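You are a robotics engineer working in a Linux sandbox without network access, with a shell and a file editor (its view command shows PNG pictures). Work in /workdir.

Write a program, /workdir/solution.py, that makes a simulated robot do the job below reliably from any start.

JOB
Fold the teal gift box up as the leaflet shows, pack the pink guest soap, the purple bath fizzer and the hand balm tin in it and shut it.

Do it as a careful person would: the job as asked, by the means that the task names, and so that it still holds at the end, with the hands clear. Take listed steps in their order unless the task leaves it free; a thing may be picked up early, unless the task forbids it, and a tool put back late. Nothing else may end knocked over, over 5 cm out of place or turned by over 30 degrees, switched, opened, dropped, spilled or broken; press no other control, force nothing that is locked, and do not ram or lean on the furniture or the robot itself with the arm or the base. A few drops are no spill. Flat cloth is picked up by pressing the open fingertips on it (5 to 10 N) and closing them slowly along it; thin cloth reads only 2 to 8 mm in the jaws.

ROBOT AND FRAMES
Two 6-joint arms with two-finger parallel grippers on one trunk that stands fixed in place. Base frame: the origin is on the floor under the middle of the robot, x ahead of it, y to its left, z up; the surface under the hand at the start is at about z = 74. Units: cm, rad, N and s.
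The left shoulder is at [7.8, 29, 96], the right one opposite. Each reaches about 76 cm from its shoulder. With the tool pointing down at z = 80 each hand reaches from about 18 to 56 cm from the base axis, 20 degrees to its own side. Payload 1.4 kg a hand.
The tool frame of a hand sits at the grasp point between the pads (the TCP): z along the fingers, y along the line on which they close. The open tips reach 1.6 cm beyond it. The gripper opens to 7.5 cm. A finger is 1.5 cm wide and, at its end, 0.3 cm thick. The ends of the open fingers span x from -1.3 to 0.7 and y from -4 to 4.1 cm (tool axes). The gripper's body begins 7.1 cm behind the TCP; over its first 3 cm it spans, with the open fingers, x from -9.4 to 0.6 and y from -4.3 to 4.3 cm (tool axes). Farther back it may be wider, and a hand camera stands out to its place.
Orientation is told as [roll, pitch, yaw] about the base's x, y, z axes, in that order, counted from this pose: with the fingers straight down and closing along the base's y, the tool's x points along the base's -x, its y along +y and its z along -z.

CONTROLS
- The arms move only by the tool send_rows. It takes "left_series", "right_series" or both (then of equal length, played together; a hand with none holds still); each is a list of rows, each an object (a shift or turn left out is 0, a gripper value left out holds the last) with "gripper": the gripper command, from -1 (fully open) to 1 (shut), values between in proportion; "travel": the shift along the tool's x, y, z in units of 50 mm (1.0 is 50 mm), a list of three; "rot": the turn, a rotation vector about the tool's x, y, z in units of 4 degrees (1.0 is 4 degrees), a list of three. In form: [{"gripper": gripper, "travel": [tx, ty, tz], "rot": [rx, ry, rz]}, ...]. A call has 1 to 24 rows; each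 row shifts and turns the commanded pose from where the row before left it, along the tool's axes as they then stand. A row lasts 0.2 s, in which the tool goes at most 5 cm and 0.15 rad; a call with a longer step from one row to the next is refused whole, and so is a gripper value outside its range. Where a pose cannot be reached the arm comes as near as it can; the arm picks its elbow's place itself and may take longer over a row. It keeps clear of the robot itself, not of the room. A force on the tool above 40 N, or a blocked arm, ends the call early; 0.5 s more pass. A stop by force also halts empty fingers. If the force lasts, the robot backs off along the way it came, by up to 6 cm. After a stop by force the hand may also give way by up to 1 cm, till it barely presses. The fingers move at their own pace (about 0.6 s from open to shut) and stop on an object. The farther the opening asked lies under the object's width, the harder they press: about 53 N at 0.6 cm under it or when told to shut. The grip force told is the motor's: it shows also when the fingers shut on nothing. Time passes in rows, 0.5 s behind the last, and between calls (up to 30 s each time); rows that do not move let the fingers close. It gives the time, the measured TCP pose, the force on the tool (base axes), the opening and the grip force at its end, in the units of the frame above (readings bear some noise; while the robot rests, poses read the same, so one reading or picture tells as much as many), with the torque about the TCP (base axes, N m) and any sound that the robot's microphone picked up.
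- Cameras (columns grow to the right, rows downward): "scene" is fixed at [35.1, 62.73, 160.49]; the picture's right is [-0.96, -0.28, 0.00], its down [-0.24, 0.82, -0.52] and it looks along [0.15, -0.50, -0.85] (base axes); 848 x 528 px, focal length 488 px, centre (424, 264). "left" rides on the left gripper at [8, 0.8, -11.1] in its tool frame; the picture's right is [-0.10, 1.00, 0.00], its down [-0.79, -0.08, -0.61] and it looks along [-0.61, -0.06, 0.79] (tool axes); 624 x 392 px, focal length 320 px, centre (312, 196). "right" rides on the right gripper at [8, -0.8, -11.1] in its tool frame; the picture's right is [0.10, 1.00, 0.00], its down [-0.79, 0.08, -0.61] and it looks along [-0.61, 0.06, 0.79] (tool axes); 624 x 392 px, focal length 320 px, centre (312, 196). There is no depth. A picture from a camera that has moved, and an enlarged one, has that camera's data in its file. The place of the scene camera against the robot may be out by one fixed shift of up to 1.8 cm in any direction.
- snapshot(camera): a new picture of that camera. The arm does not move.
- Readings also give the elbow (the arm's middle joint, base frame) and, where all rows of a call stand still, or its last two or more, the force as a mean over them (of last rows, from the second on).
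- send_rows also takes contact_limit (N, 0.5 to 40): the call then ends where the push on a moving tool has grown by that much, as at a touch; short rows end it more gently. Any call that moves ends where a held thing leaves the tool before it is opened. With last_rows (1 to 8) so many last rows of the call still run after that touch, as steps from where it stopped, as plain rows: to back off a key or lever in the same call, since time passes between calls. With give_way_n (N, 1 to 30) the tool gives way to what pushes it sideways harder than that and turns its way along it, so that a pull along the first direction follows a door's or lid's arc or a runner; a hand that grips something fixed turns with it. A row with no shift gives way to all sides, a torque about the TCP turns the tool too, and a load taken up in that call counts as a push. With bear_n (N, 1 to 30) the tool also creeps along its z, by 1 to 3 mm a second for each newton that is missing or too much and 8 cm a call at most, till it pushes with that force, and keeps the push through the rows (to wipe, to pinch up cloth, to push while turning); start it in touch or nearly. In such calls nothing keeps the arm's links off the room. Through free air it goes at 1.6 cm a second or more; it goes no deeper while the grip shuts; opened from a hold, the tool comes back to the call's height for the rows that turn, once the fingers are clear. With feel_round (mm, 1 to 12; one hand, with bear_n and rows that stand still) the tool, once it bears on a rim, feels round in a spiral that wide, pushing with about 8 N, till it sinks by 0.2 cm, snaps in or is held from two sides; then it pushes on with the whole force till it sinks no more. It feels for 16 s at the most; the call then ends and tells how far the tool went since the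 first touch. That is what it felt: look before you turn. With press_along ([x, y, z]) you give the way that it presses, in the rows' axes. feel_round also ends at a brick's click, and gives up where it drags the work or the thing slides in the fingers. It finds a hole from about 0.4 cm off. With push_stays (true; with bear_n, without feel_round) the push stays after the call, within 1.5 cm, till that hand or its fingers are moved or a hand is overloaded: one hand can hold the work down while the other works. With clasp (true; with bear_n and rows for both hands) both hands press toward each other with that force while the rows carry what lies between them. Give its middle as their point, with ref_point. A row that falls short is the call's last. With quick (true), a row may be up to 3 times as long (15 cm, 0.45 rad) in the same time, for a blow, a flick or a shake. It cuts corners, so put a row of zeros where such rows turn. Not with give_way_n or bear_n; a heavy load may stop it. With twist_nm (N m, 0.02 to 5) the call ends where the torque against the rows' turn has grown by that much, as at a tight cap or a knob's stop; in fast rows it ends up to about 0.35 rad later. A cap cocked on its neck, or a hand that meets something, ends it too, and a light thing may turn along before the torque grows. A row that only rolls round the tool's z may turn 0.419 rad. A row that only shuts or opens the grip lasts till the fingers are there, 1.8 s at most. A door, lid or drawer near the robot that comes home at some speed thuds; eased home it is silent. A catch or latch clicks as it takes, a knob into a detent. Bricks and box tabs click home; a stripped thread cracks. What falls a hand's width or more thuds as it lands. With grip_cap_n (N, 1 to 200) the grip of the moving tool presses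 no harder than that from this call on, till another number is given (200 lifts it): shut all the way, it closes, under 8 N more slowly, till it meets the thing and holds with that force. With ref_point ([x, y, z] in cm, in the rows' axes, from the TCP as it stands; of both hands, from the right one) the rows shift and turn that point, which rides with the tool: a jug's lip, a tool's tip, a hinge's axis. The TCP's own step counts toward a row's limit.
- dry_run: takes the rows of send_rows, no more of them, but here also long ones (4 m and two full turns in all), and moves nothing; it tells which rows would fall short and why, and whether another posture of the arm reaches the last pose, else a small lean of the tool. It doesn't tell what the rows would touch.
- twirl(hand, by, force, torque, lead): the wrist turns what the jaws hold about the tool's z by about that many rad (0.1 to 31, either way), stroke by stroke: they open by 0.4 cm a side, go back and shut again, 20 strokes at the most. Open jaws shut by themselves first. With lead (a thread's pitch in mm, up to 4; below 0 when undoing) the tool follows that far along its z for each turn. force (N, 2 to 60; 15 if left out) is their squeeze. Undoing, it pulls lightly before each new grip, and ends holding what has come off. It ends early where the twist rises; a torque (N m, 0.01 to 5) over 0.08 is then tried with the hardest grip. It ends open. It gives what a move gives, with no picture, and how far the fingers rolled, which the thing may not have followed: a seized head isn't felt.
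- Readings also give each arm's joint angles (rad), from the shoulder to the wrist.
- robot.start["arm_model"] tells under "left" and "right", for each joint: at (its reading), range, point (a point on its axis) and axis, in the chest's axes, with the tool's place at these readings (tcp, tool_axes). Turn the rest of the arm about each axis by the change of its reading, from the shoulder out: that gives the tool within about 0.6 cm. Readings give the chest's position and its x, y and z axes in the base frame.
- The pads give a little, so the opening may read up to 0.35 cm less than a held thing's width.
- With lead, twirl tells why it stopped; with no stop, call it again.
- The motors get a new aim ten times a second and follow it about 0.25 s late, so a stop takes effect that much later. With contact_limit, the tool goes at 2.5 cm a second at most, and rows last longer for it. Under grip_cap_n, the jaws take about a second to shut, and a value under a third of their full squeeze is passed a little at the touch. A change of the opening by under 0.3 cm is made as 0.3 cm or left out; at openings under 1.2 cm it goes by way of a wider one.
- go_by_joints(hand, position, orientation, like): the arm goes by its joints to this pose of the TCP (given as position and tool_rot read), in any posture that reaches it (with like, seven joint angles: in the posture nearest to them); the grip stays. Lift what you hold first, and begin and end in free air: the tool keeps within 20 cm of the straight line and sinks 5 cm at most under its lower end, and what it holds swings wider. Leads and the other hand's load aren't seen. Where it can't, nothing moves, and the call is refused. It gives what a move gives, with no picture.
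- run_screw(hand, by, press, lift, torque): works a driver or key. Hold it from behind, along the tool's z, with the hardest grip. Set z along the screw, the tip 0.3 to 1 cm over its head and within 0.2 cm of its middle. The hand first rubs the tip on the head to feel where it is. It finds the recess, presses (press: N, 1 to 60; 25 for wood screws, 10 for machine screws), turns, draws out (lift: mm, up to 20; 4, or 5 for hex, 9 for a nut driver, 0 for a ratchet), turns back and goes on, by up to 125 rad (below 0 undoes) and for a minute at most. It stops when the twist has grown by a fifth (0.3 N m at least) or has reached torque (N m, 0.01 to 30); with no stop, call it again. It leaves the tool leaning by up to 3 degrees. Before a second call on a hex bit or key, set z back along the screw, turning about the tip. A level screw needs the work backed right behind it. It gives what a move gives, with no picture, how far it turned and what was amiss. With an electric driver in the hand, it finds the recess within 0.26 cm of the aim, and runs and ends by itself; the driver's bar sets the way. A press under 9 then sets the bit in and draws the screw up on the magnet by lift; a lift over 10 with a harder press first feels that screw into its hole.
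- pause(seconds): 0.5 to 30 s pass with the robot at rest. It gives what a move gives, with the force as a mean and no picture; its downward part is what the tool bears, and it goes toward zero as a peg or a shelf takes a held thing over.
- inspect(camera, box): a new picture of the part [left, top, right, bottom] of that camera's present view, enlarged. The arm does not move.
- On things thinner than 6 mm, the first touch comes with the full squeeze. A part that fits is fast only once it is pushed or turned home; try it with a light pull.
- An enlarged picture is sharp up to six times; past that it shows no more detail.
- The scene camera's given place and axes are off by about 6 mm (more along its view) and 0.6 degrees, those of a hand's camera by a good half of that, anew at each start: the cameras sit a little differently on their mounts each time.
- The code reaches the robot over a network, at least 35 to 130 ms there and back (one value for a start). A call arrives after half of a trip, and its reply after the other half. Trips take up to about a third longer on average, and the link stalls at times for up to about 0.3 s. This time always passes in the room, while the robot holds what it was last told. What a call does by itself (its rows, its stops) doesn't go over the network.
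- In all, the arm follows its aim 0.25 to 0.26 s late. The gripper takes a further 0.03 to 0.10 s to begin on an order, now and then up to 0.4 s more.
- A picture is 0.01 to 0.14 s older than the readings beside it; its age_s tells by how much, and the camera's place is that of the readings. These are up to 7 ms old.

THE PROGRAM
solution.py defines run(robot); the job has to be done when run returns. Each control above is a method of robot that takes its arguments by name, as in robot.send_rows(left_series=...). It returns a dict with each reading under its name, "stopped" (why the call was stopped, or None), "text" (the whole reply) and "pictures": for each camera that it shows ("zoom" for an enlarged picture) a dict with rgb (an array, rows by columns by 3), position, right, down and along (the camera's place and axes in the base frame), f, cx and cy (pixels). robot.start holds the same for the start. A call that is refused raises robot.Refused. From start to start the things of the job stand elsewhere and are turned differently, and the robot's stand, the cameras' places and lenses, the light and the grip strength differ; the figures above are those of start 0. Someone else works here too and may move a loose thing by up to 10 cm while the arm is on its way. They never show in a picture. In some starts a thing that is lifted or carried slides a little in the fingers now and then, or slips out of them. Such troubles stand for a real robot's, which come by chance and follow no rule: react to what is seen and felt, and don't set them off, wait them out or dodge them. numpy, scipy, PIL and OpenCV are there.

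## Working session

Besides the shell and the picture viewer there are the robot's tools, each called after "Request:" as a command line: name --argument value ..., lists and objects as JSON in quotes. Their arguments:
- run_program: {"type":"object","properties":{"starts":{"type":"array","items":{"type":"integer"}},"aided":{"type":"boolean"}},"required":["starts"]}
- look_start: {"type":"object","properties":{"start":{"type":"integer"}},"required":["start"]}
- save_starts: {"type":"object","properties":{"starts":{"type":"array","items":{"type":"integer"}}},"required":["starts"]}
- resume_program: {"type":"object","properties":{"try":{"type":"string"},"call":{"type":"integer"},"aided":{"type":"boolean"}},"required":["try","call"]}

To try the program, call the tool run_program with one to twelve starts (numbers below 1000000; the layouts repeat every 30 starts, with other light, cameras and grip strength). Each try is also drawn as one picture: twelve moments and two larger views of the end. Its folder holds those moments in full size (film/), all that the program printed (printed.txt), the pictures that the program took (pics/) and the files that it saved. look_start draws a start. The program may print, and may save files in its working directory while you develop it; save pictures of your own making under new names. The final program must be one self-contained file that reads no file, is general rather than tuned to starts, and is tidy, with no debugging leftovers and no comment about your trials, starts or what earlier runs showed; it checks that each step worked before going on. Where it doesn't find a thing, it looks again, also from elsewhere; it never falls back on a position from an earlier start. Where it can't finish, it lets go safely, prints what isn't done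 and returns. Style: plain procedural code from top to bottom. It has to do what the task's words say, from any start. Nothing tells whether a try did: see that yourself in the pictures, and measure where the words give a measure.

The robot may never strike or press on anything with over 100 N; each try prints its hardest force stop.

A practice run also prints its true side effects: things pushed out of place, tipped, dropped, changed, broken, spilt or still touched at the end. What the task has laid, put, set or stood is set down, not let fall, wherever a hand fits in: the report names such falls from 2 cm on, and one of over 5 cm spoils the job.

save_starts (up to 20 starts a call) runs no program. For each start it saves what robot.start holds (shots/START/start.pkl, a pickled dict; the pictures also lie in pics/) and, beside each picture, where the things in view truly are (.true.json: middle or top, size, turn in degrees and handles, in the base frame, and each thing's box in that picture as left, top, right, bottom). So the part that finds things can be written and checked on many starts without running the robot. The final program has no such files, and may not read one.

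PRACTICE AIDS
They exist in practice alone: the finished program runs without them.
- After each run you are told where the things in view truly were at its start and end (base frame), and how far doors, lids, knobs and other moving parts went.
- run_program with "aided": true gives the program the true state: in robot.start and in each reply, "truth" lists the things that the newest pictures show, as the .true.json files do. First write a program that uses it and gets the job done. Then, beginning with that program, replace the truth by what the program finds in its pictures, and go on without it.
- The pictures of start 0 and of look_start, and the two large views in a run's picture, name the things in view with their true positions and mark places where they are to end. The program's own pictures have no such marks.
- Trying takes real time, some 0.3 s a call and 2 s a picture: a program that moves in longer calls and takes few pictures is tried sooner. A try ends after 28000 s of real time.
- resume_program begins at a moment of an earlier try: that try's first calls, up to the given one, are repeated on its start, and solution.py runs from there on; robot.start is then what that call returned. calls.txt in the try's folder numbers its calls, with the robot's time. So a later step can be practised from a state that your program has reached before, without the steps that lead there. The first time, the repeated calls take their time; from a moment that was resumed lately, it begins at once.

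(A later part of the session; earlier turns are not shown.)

View /workdir/a.png

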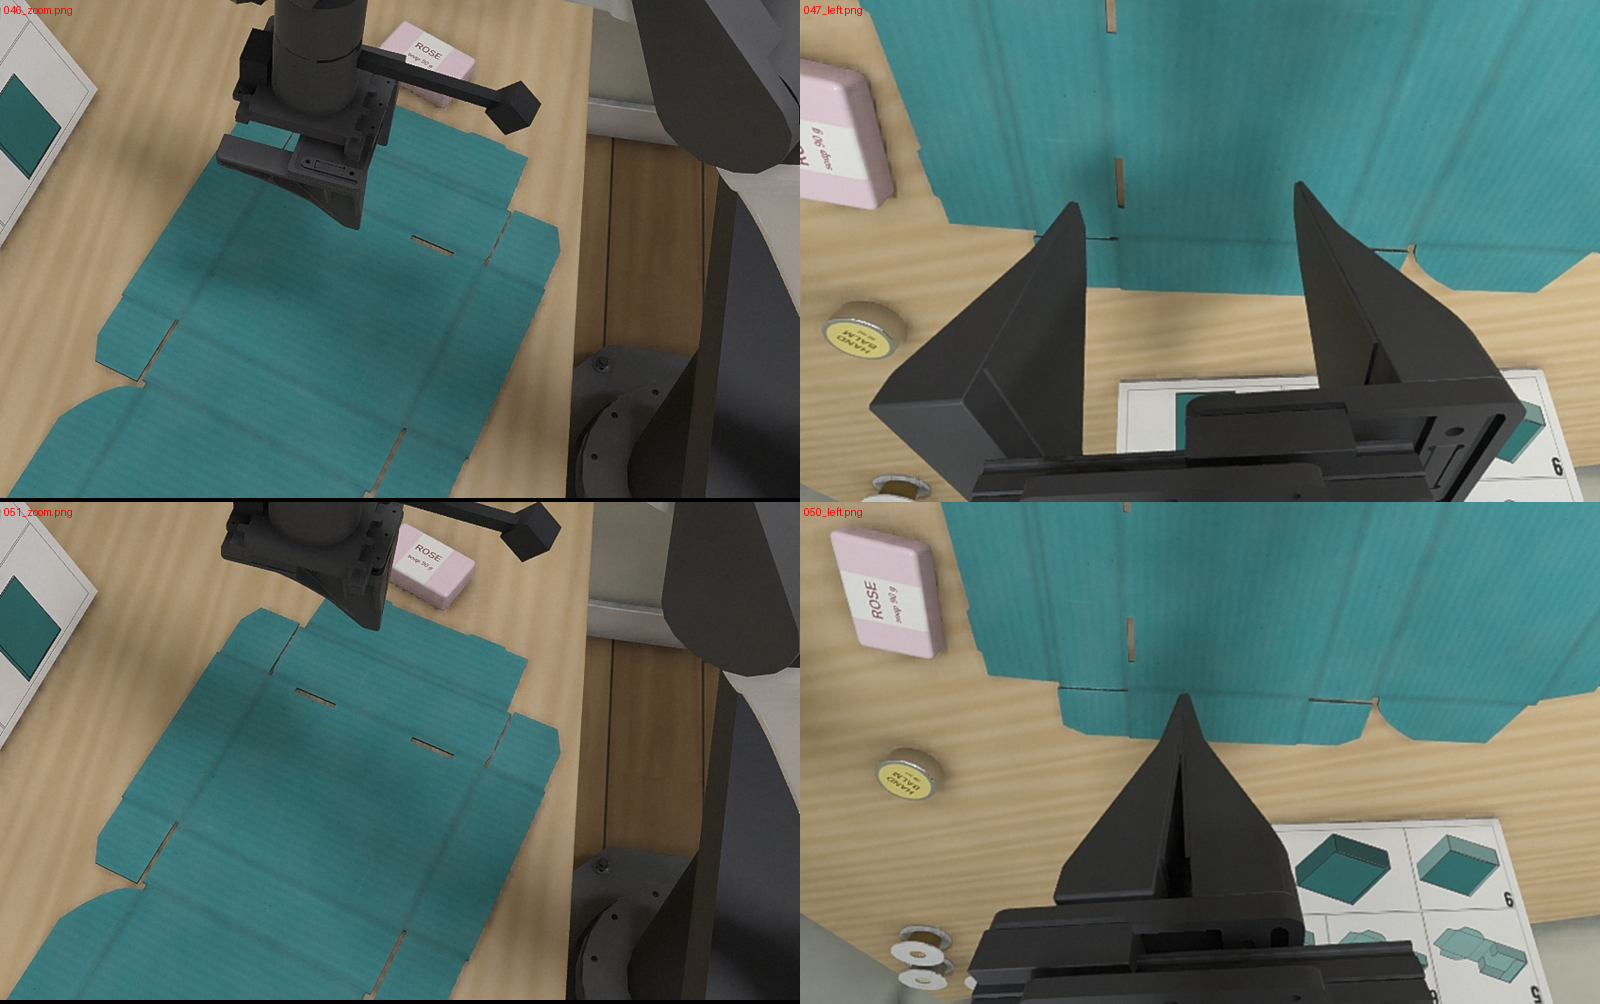

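```bash
cd /workdir; cat > rect.py <<'E'
import json,numpy as np,cv2
from PIL import Image
def load(f):
    p=json.load(open(f[:-4]+'.json')); p={k:np.array(v) for k,v in p.items()}; p['rgb']=np.array(Image.open(f).convert('RGB')); return p
def proj(p,P):
    P=P-p['position']; z=P@p['along']; return np.stack([p['cx']+p['f']*(P@p['right'])/z,p['cy']+p['f']*(P@p['down'])/z],-1)
if __name__=='__main__':
    p=load('runs/002_start0/pics/007_zoom.png')
    a=np.radians(-11.3); R=np.array([[np.cos(a),-np.sin(a),0],[np.sin(a),np.cos(a),0],[0,0,1]])
    k=28
    V,U=np.meshgrid(np.arange(-22,38,1/k),np.arange(-18,18,1/k))
    P=np.stack([U,V,0*U],-1)@R.T+[43.5,18,74.3]
    uv=proj(p,P).astype('f4')
    im=cv2.remap(p['rgb'],uv[...,0]-.5,uv[...,1]-.5,cv2.INTER_CUBIC)
    im=np.clip(im*1.5,0,255).astype('u1')
    for v in range(-20,38,5): cv2.line(im,((v+22)*k,0),((v+22)*k,20),(255,0,0)); cv2.putText(im,str(v),((v+22)*k,35),0,.5,(255,0,0))
    for u in range(-15,18,5): cv2.line(im,(0,(u+18)*k),(20,(u+18)*k),(255,0,0)); cv2.putText(im,str(u),(22,(u+18)*k),0,.5,(255,0,0))
    Image.fromarray(im).save('a.png')
    m=((im[...,1].astype(int)-im[...,0])>10).astype('u1')
    cs,_=cv2.findContours(m,cv2.RETR_LIST,cv2.CHAIN_APPROX_NONE)
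    for c in cs:
        if len(c)>100 and c[:,0,1].max()<35.5*k:
            q=cv2.approxPolyDP(c,2.5,True)[:,0]
            print([(round(float(y/k-18),2),round(float(x/k-22),2)) for x,y in q])
E
python3 rect.py
```

```text
[(2.25, -8.11), (2.39, -7.89), (5.07, -7.82), (5.68, -7.96), (5.43, -8.21), (4.64, -8.25), (2.5, -8.21)]
[(-8.46, -8.11), (-8.32, -7.89), (-4.93, -8.0), (-5.25, -8.29), (-8.32, -8.29)]
[(-10.29, -19.93), (-8.5, -19.93), (-8.0, -20.21), (-5.36, -20.21), (-4.89, -19.89), (1.64, -19.79), (2.14, -19.82), (2.64, -20.11), (5.46, -20.04), (5.96, -19.75), (7.39, -19.75), (7.61, -19.61), (8.0, -14.11), (8.46, -13.93), (8.71, -14.29), (9.0, -14.36), (12.21, -14.25), (13.29, -12.32), (13.29, -8.54), (13.5, -8.11), (13.57, -2.14), (13.61, 6.71), (13.39, 7.61), (13.43, 11.25), (12.57, 13.07), (12.36, 13.29), (8.75, 13.29), (8.64, 12.75), (8.64, 7.89), (8.54, 7.54), (8.39, 7.68), (8.43, 12.68), (8.36, 12.96), (7.96, 13.32), (8.07, 13.57), (8.86, 13.75), (9.46, 14.14), (10.57, 15.25), (11.54, 16.71), (12.32, 18.29), (12.43, 18.86), (12.46, 25.64), (12.14, 25.93), (8.11, 27.61), (8.04, 28.18), (7.46, 28.5), (6.36, 32.64), (-8.46, 32.75), (-8.64, 32.64), (-9.79, 28.46), (-10.36, 28.25), (-10.43, 27.68), (-14.79, 25.79), (-14.82, 18.46), (-14.0, 16.79), (-12.86, 15.07), (-12.0, 14.21), (-11.21, 13.71), (-10.61, 13.61), (-10.46, 13.32), (-10.61, 13.07), (-10.82, 13.0), (-10.89, 12.71), (-10.89, 7.71), (-11.07, 7.46), (-11.18, 7.61), (-11.11, 13.04), (-11.25, 13.29), (-14.82, 13.29), (-15.07, 13.07), (-15.96, 11.21), (-15.96, 7.61), (-16.18, 7.0), (-16.25, -8.32), (-16.07, -8.68), (-16.07, -12.5), (-15.04, -14.46), (-11.61, -14.5), (-11.36, -14.36), (-11.21, -13.86), (-10.75, -14.29), (-10.46, -19.71)]
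```

View /workdir/a.png

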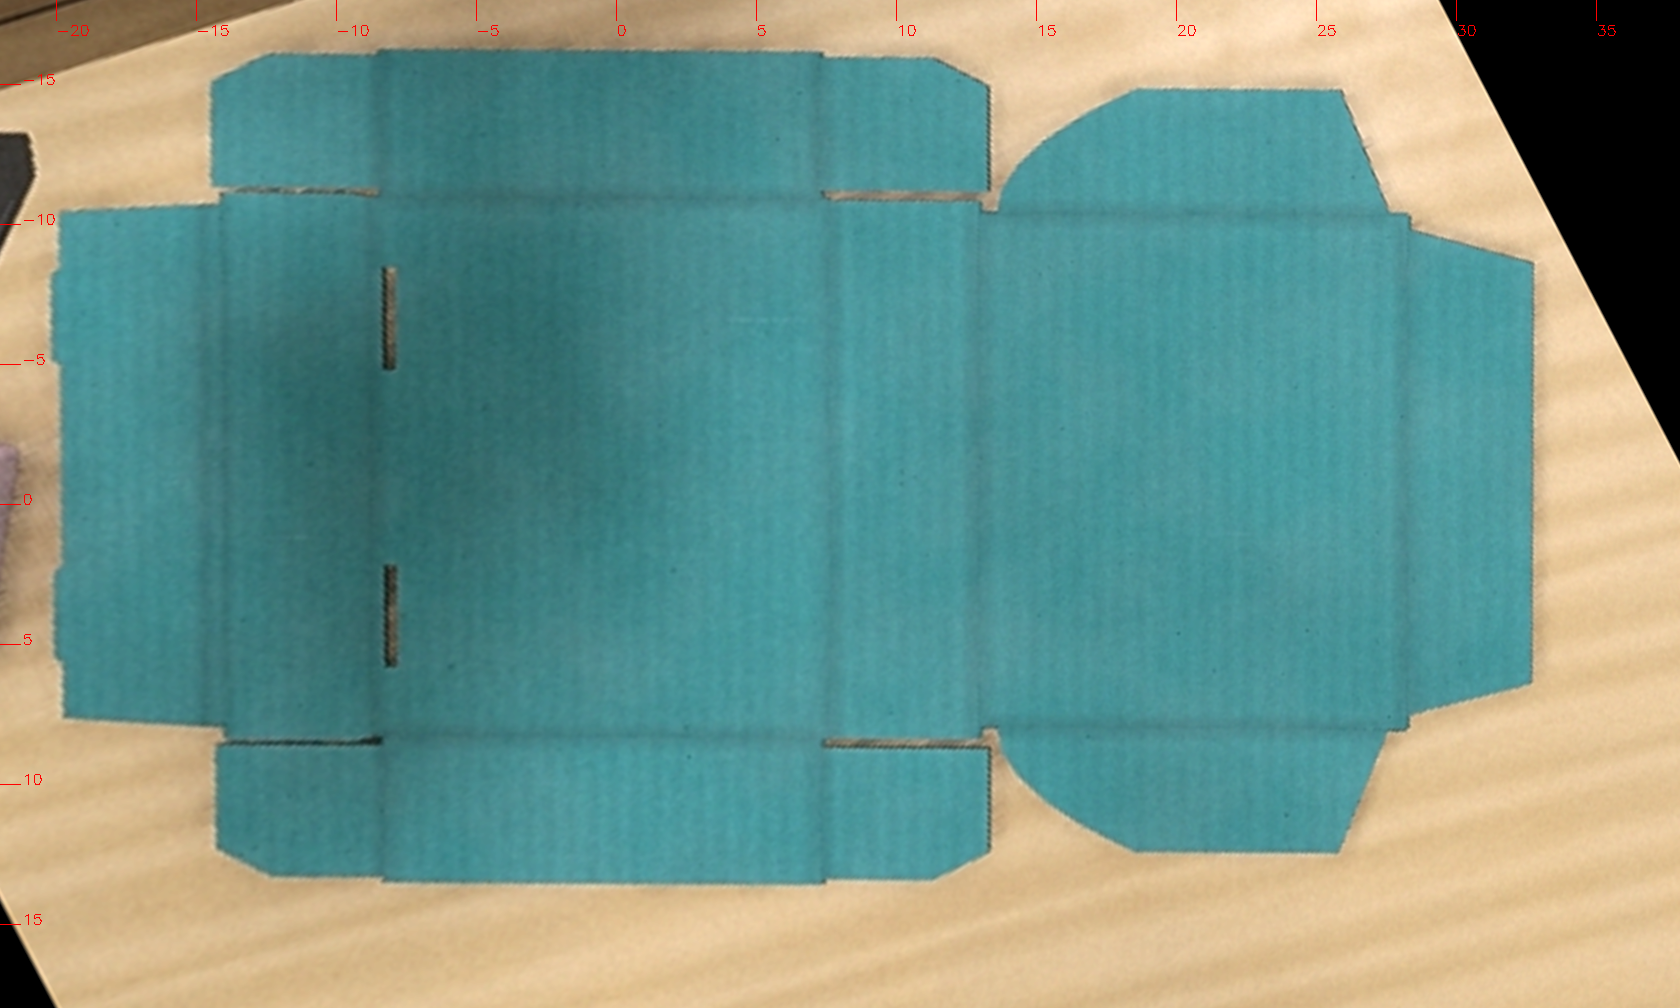

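```bash
cd /workdir; mkdir -p src; cat > src/a_core.py <<'E'
import numpy as np
import cv2
from scipy.spatial.transform import Rotation

TABLE = 74.0
HANDS = ("left", "right")
TIP = np.array([-0.3, 0.0, 1.6])          # middle of the shut fingertips, tool frame
UP = np.array([0.0, 0.0, 1.0])


# ---------------------------------------------------------------- geometry

def unit(v):
    v = np.asarray(v, float)
    return v / np.linalg.norm(v)


def cross(a, b):
    return np.array([a[1] * b[2] - a[2] * b[1], a[2] * b[0] - a[0] * b[2], a[0] * b[1] - a[1] * b[0]])


def turn(vec):
    """Rotation matrix of a rotation vector (rad)."""
    return cv2.Rodrigues(np.asarray(vec, float))[0]


def turn_vec(rot):
    return Rotation.from_matrix(rot).as_rotvec()


def pose(rot=None, at=(0, 0, 0)):
    T = np.eye(4)
    if rot is not None:
        T[:3, :3] = rot
    T[:3, 3] = at
    return T


def inv(T):
    return pose(T[:3, :3].T, -T[:3, :3].T @ T[:3, 3])


def apply(T, points):
    return np.asarray(points, float) @ T[:3, :3].T + T[:3, 3]


def about(point, vec):
    """Pose that turns by a rotation vector about an axis through a point."""
    rot = turn(vec)
    return pose(rot, point - rot @ point)


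def flat_pose(x, y, yaw_deg):
    return pose(turn(UP * np.radians(yaw_deg)), (x, y, TABLE))


def yaw_of(T):
    return np.degrees(np.arctan2(T[1, 0], T[0, 0]))


def wrap(deg):
    return (deg + 180.0) % 360.0 - 180.0


def blend(A, B, t):
    rot = A[:3, :3] @ turn(t * turn_vec(A[:3, :3].T @ B[:3, :3]))
    return pose(rot, A[:3, 3] + t * (B[:3, 3] - A[:3, 3]))


def heading(deg):
    return np.array([np.cos(np.radians(deg)), np.sin(np.radians(deg)), 0.0])


def aim(face, lean=0.0, toward=0.0):
    """Tool axes: fingers down and camera on the side `face` (degrees about z), then the
    fingers swung by `lean` degrees toward the direction `toward`."""
    x = heading(face)
    rot = np.stack([x, cross(-UP, x), -UP], axis=1)
    return turn(cross(heading(toward), UP) * np.radians(lean)) @ rot


def tool_at(point, rot, on_tool=TIP):
    """Tool pose that brings the point `on_tool` to `point`."""
    return pose(rot, np.asarray(point, float) - rot @ on_tool)


# ---------------------------------------------------------------- arms

def make_arm(start, hand):
    model = start["arm_model"][hand]
    used = [0, 1, 3, 4, 5, 6]
    chest = pose(np.array(start["chest axes"]).T, start["chest position"])
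    u, _, vt = np.linalg.svd(np.array(model["tool_axes"]).T)
    return {"at": np.array(model["at"])[used], "range": np.array(model["range"])[used],
            "point": apply(chest, np.array(model["point"])[used]),
            "axis": np.array([unit(chest[:3, :3] @ model["axis"][i]) for i in used]),
            "tool": chest @ pose(u @ vt, model["tcp"])}


def forward(arm, q):
    """Tool pose, and a point and the direction of each joint's axis."""
    T = np.eye(4)
    points, axes = [], []
    for p, a, d in zip(arm["point"], arm["axis"], q - arm["at"]):
        points.append(T[:3, :3] @ p + T[:3, 3])
        axes.append(T[:3, :3] @ a)
        T = T @ about(p, a * d)
    return T @ arm["tool"], np.array(points), np.array(axes)


def solve_joints(arm, goal, q):
    """Joint angles nearest to a tool pose, and by how much (cm) they miss it."""
    q = np.array(q, float)
    for _ in range(40):
        T, points, axes = forward(arm, q)
        err = np.r_[goal[:3, 3] - T[:3, 3], 15 * turn_vec(goal[:3, :3] @ T[:3, :3].T)]
        miss = np.linalg.norm(err)
        if miss < 0.02:
            break
        J = np.vstack([np.cross(axes, T[:3, 3] - points).T, 15 * axes.T])
        step = np.linalg.solve(J.T @ J + 0.5 * np.eye(6), J.T @ err)
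        step *= min(1.0, 0.4 / np.abs(step).max())
        moved = np.clip(q + step, arm["range"][:, 0] + 0.03, arm["range"][:, 1] - 0.03)
        if np.abs(moved - q).max() < 2e-4:
            break
        q = moved
    return q, miss


def read_pose(reply, hand):
    rot = Rotation.from_euler("xyz", reply[hand + "_tool_rot"]).as_matrix()
    return pose(rot @ np.diag([-1.0, 1.0, -1.0]), reply[hand + "_position"])


def read_joints(reply, hand):
    return np.array(reply[hand + "_joint angles"])[[0, 1, 3, 4, 5, 6]]
E
cat > src/b_model.py <<'E'


# ---------------------------------------------------------------- the blank

THICK = 0.26


def mirrored(outline):
    return [(-u, v) for u, v in reversed(outline)]


def both_halves(half):
    return half + mirrored(half)


def make_panels():
    """Each panel of the flat blank: parent, a point of its crease, the crease's direction, outline.
    Box frame: origin under the middle of the floor, u across, v toward the lid, z up."""
    panels = {"floor": (None, (0, 0), (1, 0, 0), both_halves([(9.65, -8.15), (9.65, 8.15)])),
              "front": ("floor", (0, -8.15), (-1, 0, 0), both_halves([(9.75, -13.45), (9.7, -8.15)])),
              "top": ("front", (0, -13.45), (-1, 0, 0), both_halves([(9.3, -14.2), (9.3, -13.45)])),
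              "inner": ("top", (0, -14.2), (-1, 0, 0),
                        both_halves([(3.4, -19.3), (3.8, -19.62), (6.8, -19.62), (7.2, -19.3),
                                     (9.0, -19.3), (9.3, -14.2)])),
              "back": ("floor", (0, 8.15), (1, 0, 0), both_halves([(9.6, 8.15), (9.6, 13.45)])),
              "lid": ("back", (0, 13.45), (1, 0, 0), both_halves([(9.2, 13.45), (9.2, 28.8)])),
              "flap": ("lid", (0, 28.8), (1, 0, 0), both_halves([(8.65, 28.8), (7.5, 33.25)]))}
    for s, sign in (("+", 1), ("-", -1)):
        for name, parent, at, axis, outline in (
                ("side", "floor", (9.65, 0), (0, -sign, 0), [(9.65, -7.9), (14.9, -7.9), (14.9, 7.9), (9.65, 7.9)]),
                ("front ear", "side" + s, (0, -7.9), (-1, 0, 0),
                 [(9.9, -7.9), (9.9, -13.85), (13.65, -13.85), (14.7, -11.8), (14.7, -7.9)]),
                ("back ear", "side" + s, (0, 7.9), (1, 0, 0),
                 [(14.7, 7.9), (14.7, 11.8), (13.65, 13.85), (9.9, 13.85), (9.9, 7.9)]),
                ("wing", "lid", (9.2, 0), (0, -sign, 0),
                 [(9.2, 14.1), (9.9, 14.2), (10.75, 14.65), (11.7, 15.6), (12.75, 17.25), (13.6, 19.0),
                  (13.6, 26.3), (9.2, 28.2)])):
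            panels[name + s] = (parent, (sign * at[0], at[1]), axis, outline if sign > 0 else mirrored(outline))
    return {name: {"parent": parent, "crease": np.array([*at, THICK / 2]), "axis": np.array(axis, float),
                   "outline": np.array(outline)} for name, (parent, at, axis, outline) in panels.items()}


PANELS = make_panels()
SLOTS = [np.array([(a, -7.85), (a, -7.35), (b, -7.35), (b, -7.85)]) for a, b in ((3.55, 7.15), (-7.15, -3.55))]


def panel_poses(folds):
    """Pose of each panel in the box frame, for the creases' angles (degrees)."""
    poses = {"floor": np.eye(4)}
    for name, panel in PANELS.items():
        if panel["parent"]:
            poses[name] = poses[panel["parent"]] @ about(panel["crease"], panel["axis"] * np.radians(folds.get(name, 0)))
    return poses


def inside(points, outline):
    """Which 2-D points lie in a polygon."""
    a, b = outline, np.roll(outline, -1, axis=0)
    x, y = points[:, :1], points[:, 1:2]
    slope = (b[:, 0] - a[:, 0]) / (b[:, 1] - a[:, 1] + 1e-12)
    return (((a[:, 1] > y) != (b[:, 1] > y)) & (x < a[:, 0] + slope * (y - a[:, 1]))).sum(1) % 2 == 1


def make_rim(spacing=0.6):
    """Points along all panels' outlines: panel index, place, outward normal, and whether it is a crease."""
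    index, places, normals = [], [], []
    loops = [(i, p["outline"]) for i, p in enumerate(PANELS.values())] + [(0, slot) for slot in SLOTS]
    for i, outline in loops:
        for a, b in zip(outline, np.roll(outline, -1, axis=0)):
            count = int(round(np.linalg.norm(b - a) / spacing))
            for t in (np.arange(count) + 0.5) / max(count, 1):
                index.append(i)
                places.append([*(a + t * (b - a)), THICK / 2])
                normals.append(unit([b[1] - a[1], a[0] - b[0], 0]))
    index, places, normals = np.array(index), np.array(places), np.array(normals)
    beyond = (places + 0.05 * normals)[:, :2]
    crease = np.any([inside(beyond, p["outline"]) & (index != i) for i, p in enumerate(PANELS.values())], axis=0)
    return {"panel": index, "at": places, "out": normals, "crease": crease}


RIM = make_rim()
E
cat > src/c_vis.py <<'E'


# ---------------------------------------------------------------- pictures

def camera_pose(picture):
    u, _, vt = np.linalg.svd(np.stack([picture["right"], picture["down"], picture["along"]], axis=1))
    return pose(u @ vt, picture["position"])


def pixels(picture, points):
    """Pixel places of points given in the camera's frame."""
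    depth = np.maximum(points[..., 2:], 0.5)
    return points[..., :2] / depth * picture["f"] + (picture["cx"] - 0.5, picture["cy"] - 0.5)


def sample(image, places):
    flat = places.reshape(-1, places.shape[-2], 2).astype(np.float32)
    values = cv2.remap(image, flat[..., 0], flat[..., 1], cv2.INTER_LINEAR, borderMode=cv2.BORDER_REPLICATE)
    return values.reshape(places.shape[:-1] + image.shape[2:])


def tealness(picture):
    rgb = cv2.GaussianBlur(picture["rgb"].astype(np.float32), (0, 0), 0.8) + 6
    return np.log(rgb[..., 1] / rgb[..., 0])


def covered(poses, eye, points, short_of=None):
    """Which rays from the eye through the points meet a panel (at least `short_of` cm before the point)."""
    hit = np.zeros(len(points), bool)
    for name, T in poses.items():
        back = inv(T)
        e, p = apply(back, eye), apply(back, points)
        t = (THICK / 2 - e[2]) / (p[:, 2] - e[2] + 1e-9)
        ok = (t > 0) & ~hit
        if short_of is not None:
            ok &= (1 - t) * np.linalg.norm(p - e, axis=1) > short_of
        at = (e + t[ok, None] * (p[ok] - e))[:, :2]
        within = inside(at, PANELS[name]["outline"])
        if name == "floor":
            within &= ~(inside(at, SLOTS[0]) | inside(at, SLOTS[1]))
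        hit[ok] |= within
    return hit


def fit_flat(picture, view, level, reaches=(24, 12, 6, 3, 3)):
    """view: box frame -> camera frame"""
    teal = tealness(picture)
    h, w = teal.shape
    poses = panel_poses({})
    use = ~RIM["crease"]
    at0, out = RIM["at"][use], RIM["out"][use]
    for reach in reaches:
        eye = inv(view)[:3, 3]
        at = at0 + np.where(((eye - at0) * out).sum(1) > 0, -1, 1)[:, None] * UP * THICK / 2
        P = apply(view, at)
        uv = pixels(picture, P)
        tang = pixels(picture, apply(view, at + 0.1 * np.cross(UP, out))) - uv
        n = np.stack([tang[:, 1], -tang[:, 0]], 1)
        n /= np.linalg.norm(n, axis=1)[:, None]
        n *= np.sign(((pixels(picture, apply(view, at + 0.1 * out)) - uv) * n).sum(1))[:, None]
        ok = (P[:, 2] > 3) & (uv > 3).all(1) & (uv < (w - 4, h - 4)).all(1)
        ok &= ~covered(poses, eye, at0 + 0.4 * out)
        P, uv, n = P[ok], uv[ok], n[ok]
        steps = np.arange(-reach - 3, reach + 3.1, 0.5)
        prof = sample(teal, uv[:, None] + n[:, None] * steps[:, None])
        inner, outer = prof[:, :-12], prof[:, 12:]
        good = (inner > level[0]) & (outer < level[1])
        drop = (prof[:, 4:-8] - prof[:, 8:-4]) * good
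        drop = drop * (1 - 0.3 * np.abs(steps[6:-6]) / reach)
        k = drop.argmax(1)
        found = drop.max(1) > 0.15
        d = steps[6:-6][k]
        P, n, d = P[found], n[found], d[found]
        g = np.c_[n, -(n * P[:, :2]).sum(1) / P[:, 2]] * (picture["f"] / P[:, 2:])
        J = np.c_[g, np.cross(P, g)]
        x = np.zeros(6)
        for scale in (reach, reach / 2, reach / 4, max(reach / 6, 0.7)):
            wt = 1 / (1 + ((J @ x - d) / scale) ** 2) ** 2
            x = np.linalg.solve(J.T @ (J * wt[:, None]) + np.diag([1, 1, 1, 400, 400, 400]) * 0.5, J.T @ (wt * d))
        view = pose(turn(x[3:]), x[:3]) @ view
    res = J @ x - d
    return view, (np.abs(res) < 1.2).sum(), ok.sum(), np.median(np.abs(res))
E
cat > dev.py <<'E'
import json,glob,pickle,numpy as np,cv2
from PIL import Image
for _f in ['a_core','b_model','c_vis']:
    exec(compile(open(f'/workdir/src/{_f}.py').read(),_f,'exec'))
np.set_printoptions(precision=2,suppress=True,linewidth=170)
def load(f):
    p=json.load(open(f[:-4]+'.json')); p={k:(np.array(v) if isinstance(v,list) else v) for k,v in p.items()}; p['rgb']=np.array(Image.open(f).convert('RGB')); return p
def true_box(things):
    T={t['name']:t for t in things}; b=T['teal gift box']
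    # refine by pivots
    return flat_pose(b['centre'][0],b['centre'][1],b['yaw'])
def start_truth(s):
    th=[]
    for c in ['scene','left','right']: th+=json.load(open(f'/workdir/shots/{s}/pics/000_{c}.true.json'))['things']
    return th
def draw(p,view,folds={},col=(255,0,0),im=None):
    im=p['rgb'].copy() if im is None else im
    for n,T in panel_poses(folds).items():
        o=PANELS[n]['outline']; P=apply(view@T,np.c_[o,np.full(len(o),THICK/2)])
        if (P[:,2]<1).any(): continue
        cv2.polylines(im,[(pixels(p,P)*16).astype(np.int32)],True,col,1,cv2.LINE_AA,4)
    return im
E
python3 - <<'E'
from dev import *
ims=[]
for s in range(20):
    st=pickle.load(open(f'shots/{s}/start.pkl','rb')); B=true_box(start_truth(s))
    p=st['pictures']['left']; C=camera_pose(p)
    t=tealness(p); 
    try:
        v,n,m,r=fit_flat(p,inv(C)@B,(0.3,0.2),(40,24,12,6,3,3))
    except Exception as e: print(s,e); continue
    Ct=B@inv(v); H=read_pose(st,'left'); Ht=Ct@inv(C)@H
    print(s,n,m,round(r,2),'dpos',Ht[:3,3]-H[:3,3],'drot',np.degrees(turn_vec(Ht[:3,:3]@H[:3,:3].T)),np.percentile(t,[5,50,95]))
    im=draw(p,inv(C)@B,col=(255,255,0)); ims.append(draw(p,v,im=im))
Image.fromarray(np.vstack([np.hstack(ims[i:i+3]) for i in (0,3,6)])).resize((1500,942)).save('a.png')
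E
```

```text
0 255 304 0.01 dpos [ 0.49  0.19 -0.23] drot [ 1.21 -1.39 -0.99] [-0.13 -0.    0.68]
1 223 266 0.02 dpos [-0.11 -0.63 -0.16] drot [-1.65  0.53 -2.68] [-0.24 -0.04  0.63]
2 188 222 0.01 dpos [ 0.31  0.2  -0.91] drot [ 2.78  1.68 -4.94] [-0.19 -0.06  0.62]
3 204 250 0.02 dpos [ 0.26  0.77 -0.21] drot [ 3.01  0.31 -2.12] [-0.22 -0.03  0.64]
4 194 241 0.02 dpos [-0.27 -0.56  0.35] drot [-0.72 -1.76  0.51] [-0.12  0.02  0.69]
5 212 247 0.02 dpos [0.09 0.02 0.02] drot [ 0.3   1.   -5.65] [-0.15 -0.02  0.66]
6 171 197 0.02 dpos [-0.18 -0.04 -0.22] drot [-2.65 -0.08 -0.06] [-0.12 -0.    0.68]
7 204 257 0.01 dpos [-0.04 -0.27 -0.13] drot [-0.89 -2.32  4.08] [-0.17 -0.06  0.62]
8 222 267 0.01 dpos [-0.63  0.06  0.48] drot [ 1.23 -1.86  1.97] [-0.19 -0.1   0.61]
9 249 313 0.01 dpos [-0.42 -0.04 -0.1 ] drot [0.35 0.6  1.69] [-0.2  -0.09  0.62]
10 197 222 0.02 dpos [ 0.37  0.49 -0.53] drot [-0.39  2.21  1.53] [-0.16 -0.03  0.65]
11 246 312 0.01 dpos [-0.09 -0.22  0.18] drot [ 0.77 -2.78 -1.67] [-0.17 -0.07  0.62]
12 241 316 0.01 dpos [ 0.28 -0.39 -0.47] drot [ 0.4  -0.01  1.19] [-0.21 -0.02  0.66]
13 195 229 0.02 dpos [-0.21  0.   -0.32] drot [ 2.89 -2.84 -0.72] [-0.09  0.02  0.72]
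14 205 262 0.01 dpos [-0.05 -0.37 -0.55] drot [-2.    0.05 -1.64] [-0.17 -0.08  0.6 ]
15 236 303 0.03 dpos [-0.02 -0.21 -0.18] drot [0.42 0.52 1.93] [-0.16  0.01  0.72]
16 228 265 0.01 dpos [-0.36 -0.43  0.14] drot [-0.08  0.35  2.74] [-0.21 -0.11  0.6 ]
17 215 283 0.01 dpos [-0.52  0.63  0.22] drot [0.86 1.41 0.02] [-0.14 -0.02  0.67]
18 249 305 0.01 dpos [ 0.77  0.47 -0.45] drot [3.7  1.64 7.18] [-0.12  0.01  0.69]
19 196 260 0.02 dpos [-0.27 -0.17 -0.04] drot [0.21 0.35 1.49] [-0.25 -0.05  0.64]
```

View /workdir/a.png

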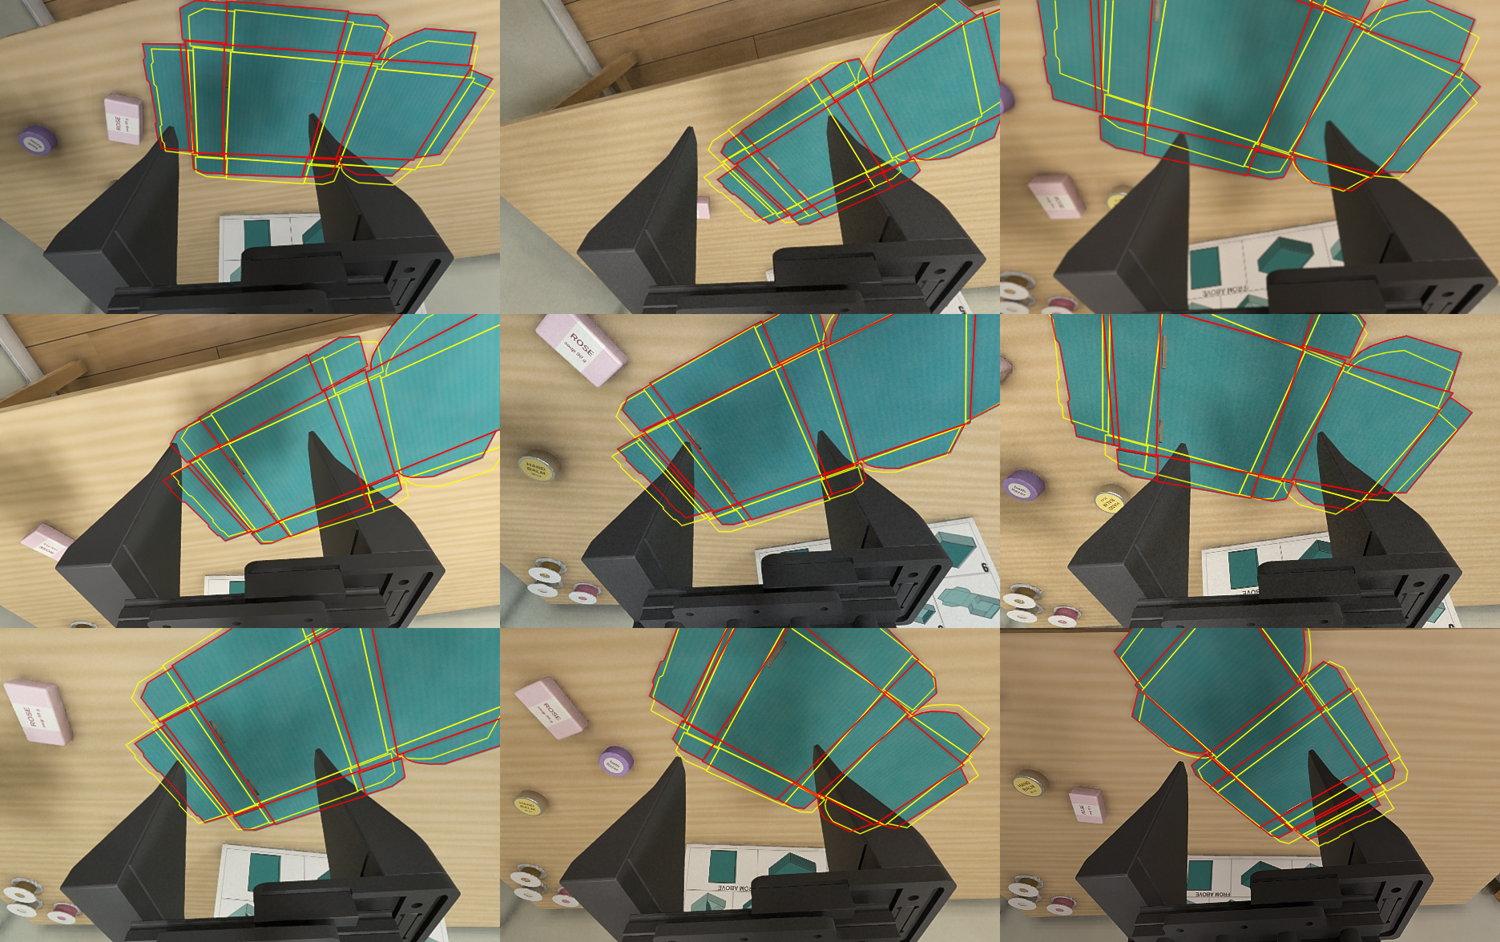

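```bash
cd /workdir; cat > build.py <<'E'
import sys
parts=[open(f'/workdir/src/{f}.py').read() for f in ['a_core','b_model','c_vis','d_move']]
parts+=[open(f).read() for f in sys.argv[1:]]
open('/workdir/solution.py','w').write(''.join(parts))
E
cat > src/d_move.py <<'E'


# ---------------------------------------------------------------- moving

def connect(robot):
    start = robot.start
    return {"robot": robot, "reply": start,
            "arm": {h: make_arm(start, h) for h in HANDS},
            "command": {h: read_pose(start, h) for h in HANDS},
            "grip": {h: None for h in HANDS}}


def send(rig, poses, grips=None, **options):
    """Plays equally long lists of commanded poses (one per row) for one or both hands."""
    count = len(next(iter(poses.values())))
    for first in range(0, count, 24):
        series = {}
        for hand, path in poses.items():
            rows = []
            for k, goal in enumerate(path[first:first + 24]):
                step = inv(rig["command"][hand]) @ goal
                row = {"travel": (step[:3, 3] / 5).tolist(), "rot": (np.degrees(turn_vec(step[:3, :3])) / 4).tolist()}
                if grips and hand in grips:
                    row["gripper"] = float(1 - grips[hand] / 3.75)
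                rows.append(row)
                rig["command"][hand] = goal
            series[hand + "_series"] = rows
        rig["reply"] = rig["robot"].send_rows(**series, **options)
        if rig["reply"]["stopped"]:
            print("STOP", rig["reply"]["stopped"])
            for hand in poses:
                rig["command"][hand] = read_pose(rig["reply"], hand)
            return False
    return True


def glide(rig, paths, step=2.5, grips=None, **options):
    rows = {h: [] for h in paths}
    last = {h: rig["command"][h] for h in paths}
    for k in range(max(len(p) for p in paths.values())):
        goals = {h: p[min(k, len(p) - 1)] for h, p in paths.items()}
        count = 1
        for h in paths:
            d = inv(last[h]) @ goals[h]
            count = max(count, int(np.ceil(np.linalg.norm(d[:3, 3]) / step - 1e-6)),
                        int(np.ceil(np.linalg.norm(turn_vec(d[:3, :3])) / min(0.14, 0.08 * step + 0.03))))
        for h in paths:
            rows[h] += [blend(last[h], goals[h], (i + 1) / count) for i in range(count)]
        last = goals
    return send(rig, rows, grips, **options)
E
cat > exp.py <<'E'

import pickle
def run(robot):
    rig=connect(robot); data=[]
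    b=[t for t in robot.start['truth'] if t['name']=='teal gift box'][0]
    B=flat_pose(*b['centre'][:2],b['yaw'])
    rng=np.random.default_rng(1)
    park={'left':tool_at((28,38,92),aim(180)),'right':tool_at((28,-36,92),aim(180))}
    for hand,other in (('left','right'),('right','left')):
        glide(rig,{h:[park[h]] for h in HANDS},4)
        n=0
        while n<14:
            sg=1 if hand=='left' else -1
            T=tool_at(B[:3,3]+[rng.uniform(-12,8),rng.uniform(-18,10),rng.uniform(6,18)],aim(180+rng.uniform(-80,80),rng.uniform(0,35),rng.uniform(0,360)))
            q=read_joints(rig['reply'],hand); ok=True
            for t in (.25,.5,.75,1):
                q,miss=solve_joints(rig['arm'][hand],blend(rig['command'][hand],T,t),q); ok&=miss<.1
            if not ok: continue
            n+=1
            glide(rig,{hand:[T]},4)
            p=robot.snapshot(camera=hand)['pictures'][hand]
            data.append((hand,T,{k:v for k,v in rig['reply'].items() if k!='pictures'},p))
    pickle.dump((data,{k:v for k,v in robot.start.items()}),open('data.pkl','wb'))
E
python3 build.py exp.py
```

```text
(no output)
```

Request:
run_program --starts '[0,18,2]' --aided true

```text
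start 0: the program ran to its end; ended at 71 s after 58 calls; force stops 0; side effects: none; picture: runs/004_start0/film.png
truly, at the start (base frame, cm): teal gift box middle [43.5, 18.0, 74.1], turned -11.0 degrees; pink guest soap middle [41.5, -5.8, 75.2], turned 159.0 degrees; teal gift box inside top [43.5, 18.2, 74.3], turned -11.0 degrees; purple bath fizzer middle [43.3, -21.9, 75.1], turned -155.0 degrees; hand balm tin middle [57.3, -14.0, 75.0], turned -154.0 degrees; teal gift box left front ear middle [29.3, 9.9, 74.1], turned to -0.0 degrees (shut 90.0, open 0.0); teal gift box left side middle [31.4, 20.4, 74.1], turned to 0.0 degrees (shut 90.0, open 0.0); teal gift box front wall middle [41.4, 7.4, 74.1], turned to -0.0 degrees (shut 90.0, open 0.0); teal gift box wall top middle [40.8, 4.5, 74.1], turned to -0.0 degrees (shut 90.0, open 0.0); teal gift box inner wall middle [40.2, 1.6, 74.1], turned to -0.0 degrees (shut 90.0, open 0.0); teal gift box left back ear middle [33.6, 31.0, 74.1], turned to 0.0 degrees (shut 90.0, open 0.0); teal gift box back wall middle [45.6, 28.6, 74.1], turned to -0.0 degrees (shut 90.0, open 0.0); teal gift box right front ear middle [53.5, 5.0, 74.1], turned to -0.0 degrees (shut 90.0, open 0.0); teal gift box right side middle [55.6, 15.6, 74.1], turned to 0.0 degrees (shut 90.0, open 0.0); teal gift box left lid wing middle [36.7, 41.3, 74.1], turned to 0.0 degrees (shut 90.0, open 0.0); teal gift box lid middle [47.7, 38.7, 74.1], turned to 0.0 degrees (shut 90.0, open 0.0)
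truly, at the end (base frame, cm): teal gift box middle [43.5, 18.0, 74.1], turned -11.0 degrees; pink guest soap middle [41.5, -5.8, 75.2], turned 159.0 degrees; teal gift box inside top [43.5, 18.2, 74.3], turned -11.0 degrees; purple bath fizzer middle [43.3, -21.9, 75.1], turned -155.0 degrees; hand balm tin middle [57.3, -14.0, 75.0], turned -154.0 degrees; teal gift box left front ear middle [29.3, 9.9, 74.1], turned to -0.0 degrees (shut 90.0, open 0.0); teal gift box inner wall middle [40.2, 1.6, 74.1], turned to -0.0 degrees (shut 90.0, open 0.0); teal gift box wall top middle [40.8, 4.5, 74.1], turned to -0.0 degrees (shut 90.0, open 0.0); teal gift box front wall middle [41.4, 7.4, 74.1], turned to -0.0 degrees (shut 90.0, open 0.0); teal gift box left side middle [31.4, 20.4, 74.1], turned to 0.0 degrees (shut 90.0, open 0.0); teal gift box left back ear middle [33.6, 31.0, 74.1], turned to 0.0 degrees (shut 90.0, open 0.0); teal gift box left lid wing middle [36.7, 41.3, 74.1], turned to 0.0 degrees (shut 90.0, open 0.0); teal gift box right front ear middle [53.5, 5.0, 74.1], turned to -0.0 degrees (shut 90.0, open 0.0); teal gift box lid middle [47.7, 38.7, 74.1], turned to 0.0 degrees (shut 90.0, open 0.0); teal gift box back wall middle [45.6, 28.6, 74.1], turned to -0.0 degrees (shut 90.0, open 0.0); teal gift box right side middle [55.6, 15.6, 74.1], turned to 0.0 degrees (shut 90.0, open 0.0)
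truly, parts that move: teal gift box left front ear turns from 90 (shut) to 0 (open) degrees: -0 at the start, -0 to -0 on the way, -0 at the end; teal gift box left side turns from 90 (shut) to 0 (open) degrees: 0 at the start, 0 to 0 on the way, 0 at the end; teal gift box front wall turns from 90 (shut) to 0 (open) degrees: -0 at the start, -0 to -0 on the way, -0 at the end; teal gift box wall top turns from 90 (shut) to 0 (open) degrees: -0 at the start, -0 to -0 on the way, -0 at the end; teal gift box inner wall turns from 90 (shut) to 0 (open) degrees: -0 at the start, -0 to -0 on the way, -0 at the end; teal gift box left back ear turns from 90 (shut) to 0 (open) degrees: 0 at the start, 0 to 0 on the way, 0 at the end; teal gift box back wall turns from 90 (shut) to 0 (open) degrees: -0 at the start, -0 to -0 on the way, -0 at the end; teal gift box right front ear turns from 90 (shut) to 0 (open) degrees: -0 at the start, -0 to -0 on the way, -0 at the end

start 18: the program ran to its end; ended at 67 s after 58 calls; force stops 0; side effects: none; picture: runs/004_start18/film.png
truly, at the start (base frame, cm): teal gift box middle [41.6, 11.6, 74.1], turned 17.0 degrees; pink guest soap middle [29.4, -14.4, 75.2], turned -113.0 degrees; teal gift box inside top [41.5, 11.8, 74.3], turned 17.0 degrees; purple bath fizzer middle [48.6, -14.2, 75.1], turned 37.0 degrees; hand balm tin middle [52.4, -26.2, 75.0], turned 71.0 degrees; teal gift box left side middle [29.8, 8.0, 74.1], turned to 0.0 degrees (shut 90.0, open 0.0); teal gift box left front ear middle [32.9, -2.3, 74.1], turned to -0.0 degrees (shut 90.0, open 0.0); teal gift box left back ear middle [26.7, 18.3, 74.1], turned to 0.0 degrees (shut 90.0, open 0.0); teal gift box front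 wall middle [44.7, 1.2, 74.1], turned to -0.0 degrees (shut 90.0, open 0.0); teal gift box back wall middle [38.4, 22.0, 74.1], turned to -0.0 degrees (shut 90.0, open 0.0); teal gift box wall top middle [45.6, -1.6, 74.1], turned to -0.0 degrees (shut 90.0, open 0.0); teal gift box left lid wing middle [24.5, 28.9, 74.1], turned to 0.0 degrees (shut 90.0, open 0.0); teal gift box inner wall middle [46.4, -4.4, 74.1], turned to -0.0 degrees (shut 90.0, open 0.0); teal gift box lid middle [35.4, 31.8, 74.1], turned to 0.0 degrees (shut 90.0, open 0.0); teal gift box right side middle [53.3, 15.2, 74.1], turned to 0.0 degrees (shut 90.0, open 0.0); teal gift box right front ear middle [56.5, 4.9, 74.1], turned to -0.0 degrees (shut 90.0, open 0.0)
truly, at the end (base frame, cm): teal gift box middle [41.6, 11.6, 74.1], turned 17.0 degrees; pink guest soap middle [29.4, -14.4, 75.2], turned -113.0 degrees; teal gift box inside top [41.5, 11.8, 74.3], turned 17.0 degrees; purple bath fizzer middle [48.6, -14.2, 75.1], turned 37.0 degrees; hand balm tin middle [52.4, -26.2, 75.0], turned 71.0 degrees; teal gift box left side middle [29.8, 8.0, 74.1], turned to 0.0 degrees (shut 90.0, open 0.0); teal gift box left front ear middle [32.9, -2.3, 74.1], turned to -0.0 degrees (shut 90.0, open 0.0); teal gift box left back ear middle [26.7, 18.3, 74.1], turned to 0.0 degrees (shut 90.0, open 0.0); teal gift box front wall middle [44.7, 1.2, 74.1], turned to -0.0 degrees (shut 90.0, open 0.0); teal gift box wall top middle [45.6, -1.6, 74.1], turned to -0.0 degrees (shut 90.0, open 0.0); teal gift box lid flap middle [32.5, 41.2, 74.1], turned to 0.0 degrees (shut 90.0, open 0.0); teal gift box back wall middle [38.4, 22.0, 74.1], turned to -0.0 degrees (shut 90.0, open 0.0);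 teal gift box inner wall middle [46.4, -4.4, 74.1], turned to -0.0 degrees (shut 90.0, open 0.0); teal gift box left lid wing middle [24.5, 28.9, 74.1], turned to 0.0 degrees (shut 90.0, open 0.0); teal gift box lid middle [35.4, 31.8, 74.1], turned to 0.0 degrees (shut 90.0, open 0.0); teal gift box right side middle [53.3, 15.2, 74.1], turned to 0.0 degrees (shut 90.0, open 0.0)
truly, parts that move: teal gift box left side turns from 90 (shut) to 0 (open) degrees: 0 at the start, 0 to 0 on the way, 0 at the end; teal gift box left front ear turns from 90 (shut) to 0 (open) degrees: -0 at the start, -0 to -0 on the way, -0 at the end; teal gift box left back ear turns from 90 (shut) to 0 (open) degrees: 0 at the start, 0 to 0 on the way, 0 at the end; teal gift box front wall turns from 90 (shut) to 0 (open) degrees: -0 at the start, -0 to -0 on the way, -0 at the end; teal gift box back wall turns from 90 (shut) to 0 (open) degrees: -0 at the start, -0 to -0 on the way, -0 at the end; teal gift box wall top turns from 90 (shut) to 0 (open) degrees: -0 at the start, -0 to -0 on the way, -0 at the end; teal gift box left lid wing turns from 90 (shut) to 0 (open) degrees: 0 at the start, 0 to 0 on the way, 0 at the end; teal gift box inner wall turns from 90 (shut) to 0 (open) degrees: -0 at the start, -0 to -0 on the way, -0 at the end

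start 2: the program ran to its end; ended at 66 s after 58 calls; force stops 0; side effects: none; picture: runs/004_start2/film.png
truly, at the start (base frame, cm): teal gift box middle [38.1, 13.1, 74.1], turned -27.0 degrees; pink guest soap middle [52.1, -16.4, 75.2], turned -11.0 degrees; teal gift box inside top [38.2, 13.2, 74.3], turned -27.0 degrees; purple bath fizzer middle [35.2, -14.7, 75.1], turned 91.0 degrees; hand balm tin middle [55.1, -6.9, 75.0], turned -87.0 degrees; teal gift box back wall middle [43.1, 22.7, 74.1], turned to -0.0 degrees (shut 90.0, open 0.0); teal gift box left side middle [27.2, 18.7, 74.1], turned to 0.0 degrees (shut 90.0, open 0.0); teal gift box left back ear middle [32.1, 28.3, 74.1], turned to 0.0 degrees (shut 90.0, open 0.0); teal gift box front wall middle [33.2, 3.4, 74.1], turned to -0.0 degrees (shut 90.0, open 0.0); teal gift box inner wall middle [30.5, -1.8, 74.1], turned to -0.0 degrees (shut 90.0, open 0.0); teal gift box left front ear middle [22.3, 9.1, 74.1], turned to -0.0 degrees (shut 90.0, open 0.0); teal gift box right side middle [49.1, 7.5, 74.1], turned to 0.0 degrees (shut 90.0, open 0.0); teal gift box right front ear middle [44.2, -2.1, 74.1], turned to -0.0 degrees (shut 90.0, open 0.0); teal gift box wall top middle [31.8, 0.8, 74.1], turned to -0.0 degrees (shut 90.0, open 0.0); teal gift box right back ear middle [54.0, 17.0, 74.1], turned to 0.0 degrees (shut 90.0, open 0.0); teal gift box lid middle [47.8, 31.9, 74.1], turned to 0.0 degrees (shut 90.0, open 0.0)
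truly, at the end (base frame, cm): teal gift box middle [38.1, 13.1, 74.1], turned -27.0 degrees; pink guest soap middle [52.1, -16.4, 75.2], turned -11.0 degrees; teal gift box inside top [38.2, 13.2, 74.3], turned -27.0 degrees; purple bath fizzer middle [35.2, -14.7, 75.1], turned 91.0 degrees; hand balm tin middle [55.1, -6.9, 75.0], turned -87.0 degrees; teal gift box front wall middle [33.2, 3.4, 74.1], turned to -0.0 degrees (shut 90.0, open 0.0); teal gift box wall top middle [31.8, 0.8, 74.1], turned to -0.0 degrees (shut 90.0, open 0.0); teal gift box inner wall middle [30.5, -1.8, 74.1], turned to -0.0 degrees (shut 90.0, open 0.0); teal gift box left front ear middle [22.3, 9.1, 74.1], turned to -0.0 degrees (shut 90.0, open 0.0); teal gift box left side middle [27.2, 18.7, 74.1], turned to 0.0 degrees (shut 90.0, open 0.0); teal gift box right front ear middle [44.2, -2.1, 74.1], turned to -0.0 degrees (shut 90.0, open 0.0); teal gift box left lid wing middle [37.9, 37.3, 74.1], turned to 0.0 degrees (shut 90.0, open 0.0); teal gift box left back ear middle [32.1, 28.3, 74.1], turned to 0.0 degrees (shut 90.0, open 0.0); teal gift box right side middle [49.1, 7.5, 74.1], turned to 0.0 degrees (shut 90.0, open 0.0); teal gift box back wall middle [43.1, 22.7, 74.1], turned to -0.0 degrees (shut 90.0, open 0.0); teal gift box lid middle [47.8, 31.9, 74.1], turned to 0.0 degrees (shut 90.0, open 0.0)
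truly, parts that move: teal gift box back wall turns from 90 (shut) to 0 (open) degrees: -0 at the start, -0 to -0 on the way, -0 at the end; teal gift box left side turns from 90 (shut) to 0 (open) degrees: 0 at the start, 0 to 0 on the way, 0 at the end; teal gift box left back ear turns from 90 (shut) to 0 (open) degrees: 0 at the start, 0 to 0 on the way, 0 at the end; teal gift box front wall turns from 90 (shut) to 0 (open) degrees: -0 at the start, -0 to -0 on the way, -0 at the end; teal gift box inner wall turns from 90 (shut) to 0 (open) degrees: -0 at the start, -0 to -0 on the way, -0 at the end; teal gift box left front ear turns from 90 (shut) to 0 (open) degrees: -0 at the start, -0 to -0 on the way, -0 at the end; teal gift box right side turns from 90 (shut) to 0 (open) degrees: 0 at the start, 0 to 0 on the way, 0 at the end; teal gift box right front ear turns from 90 (shut) to 0 (open) degrees: -0 at the start, -0 to -0 on the way, -0 at the end
```

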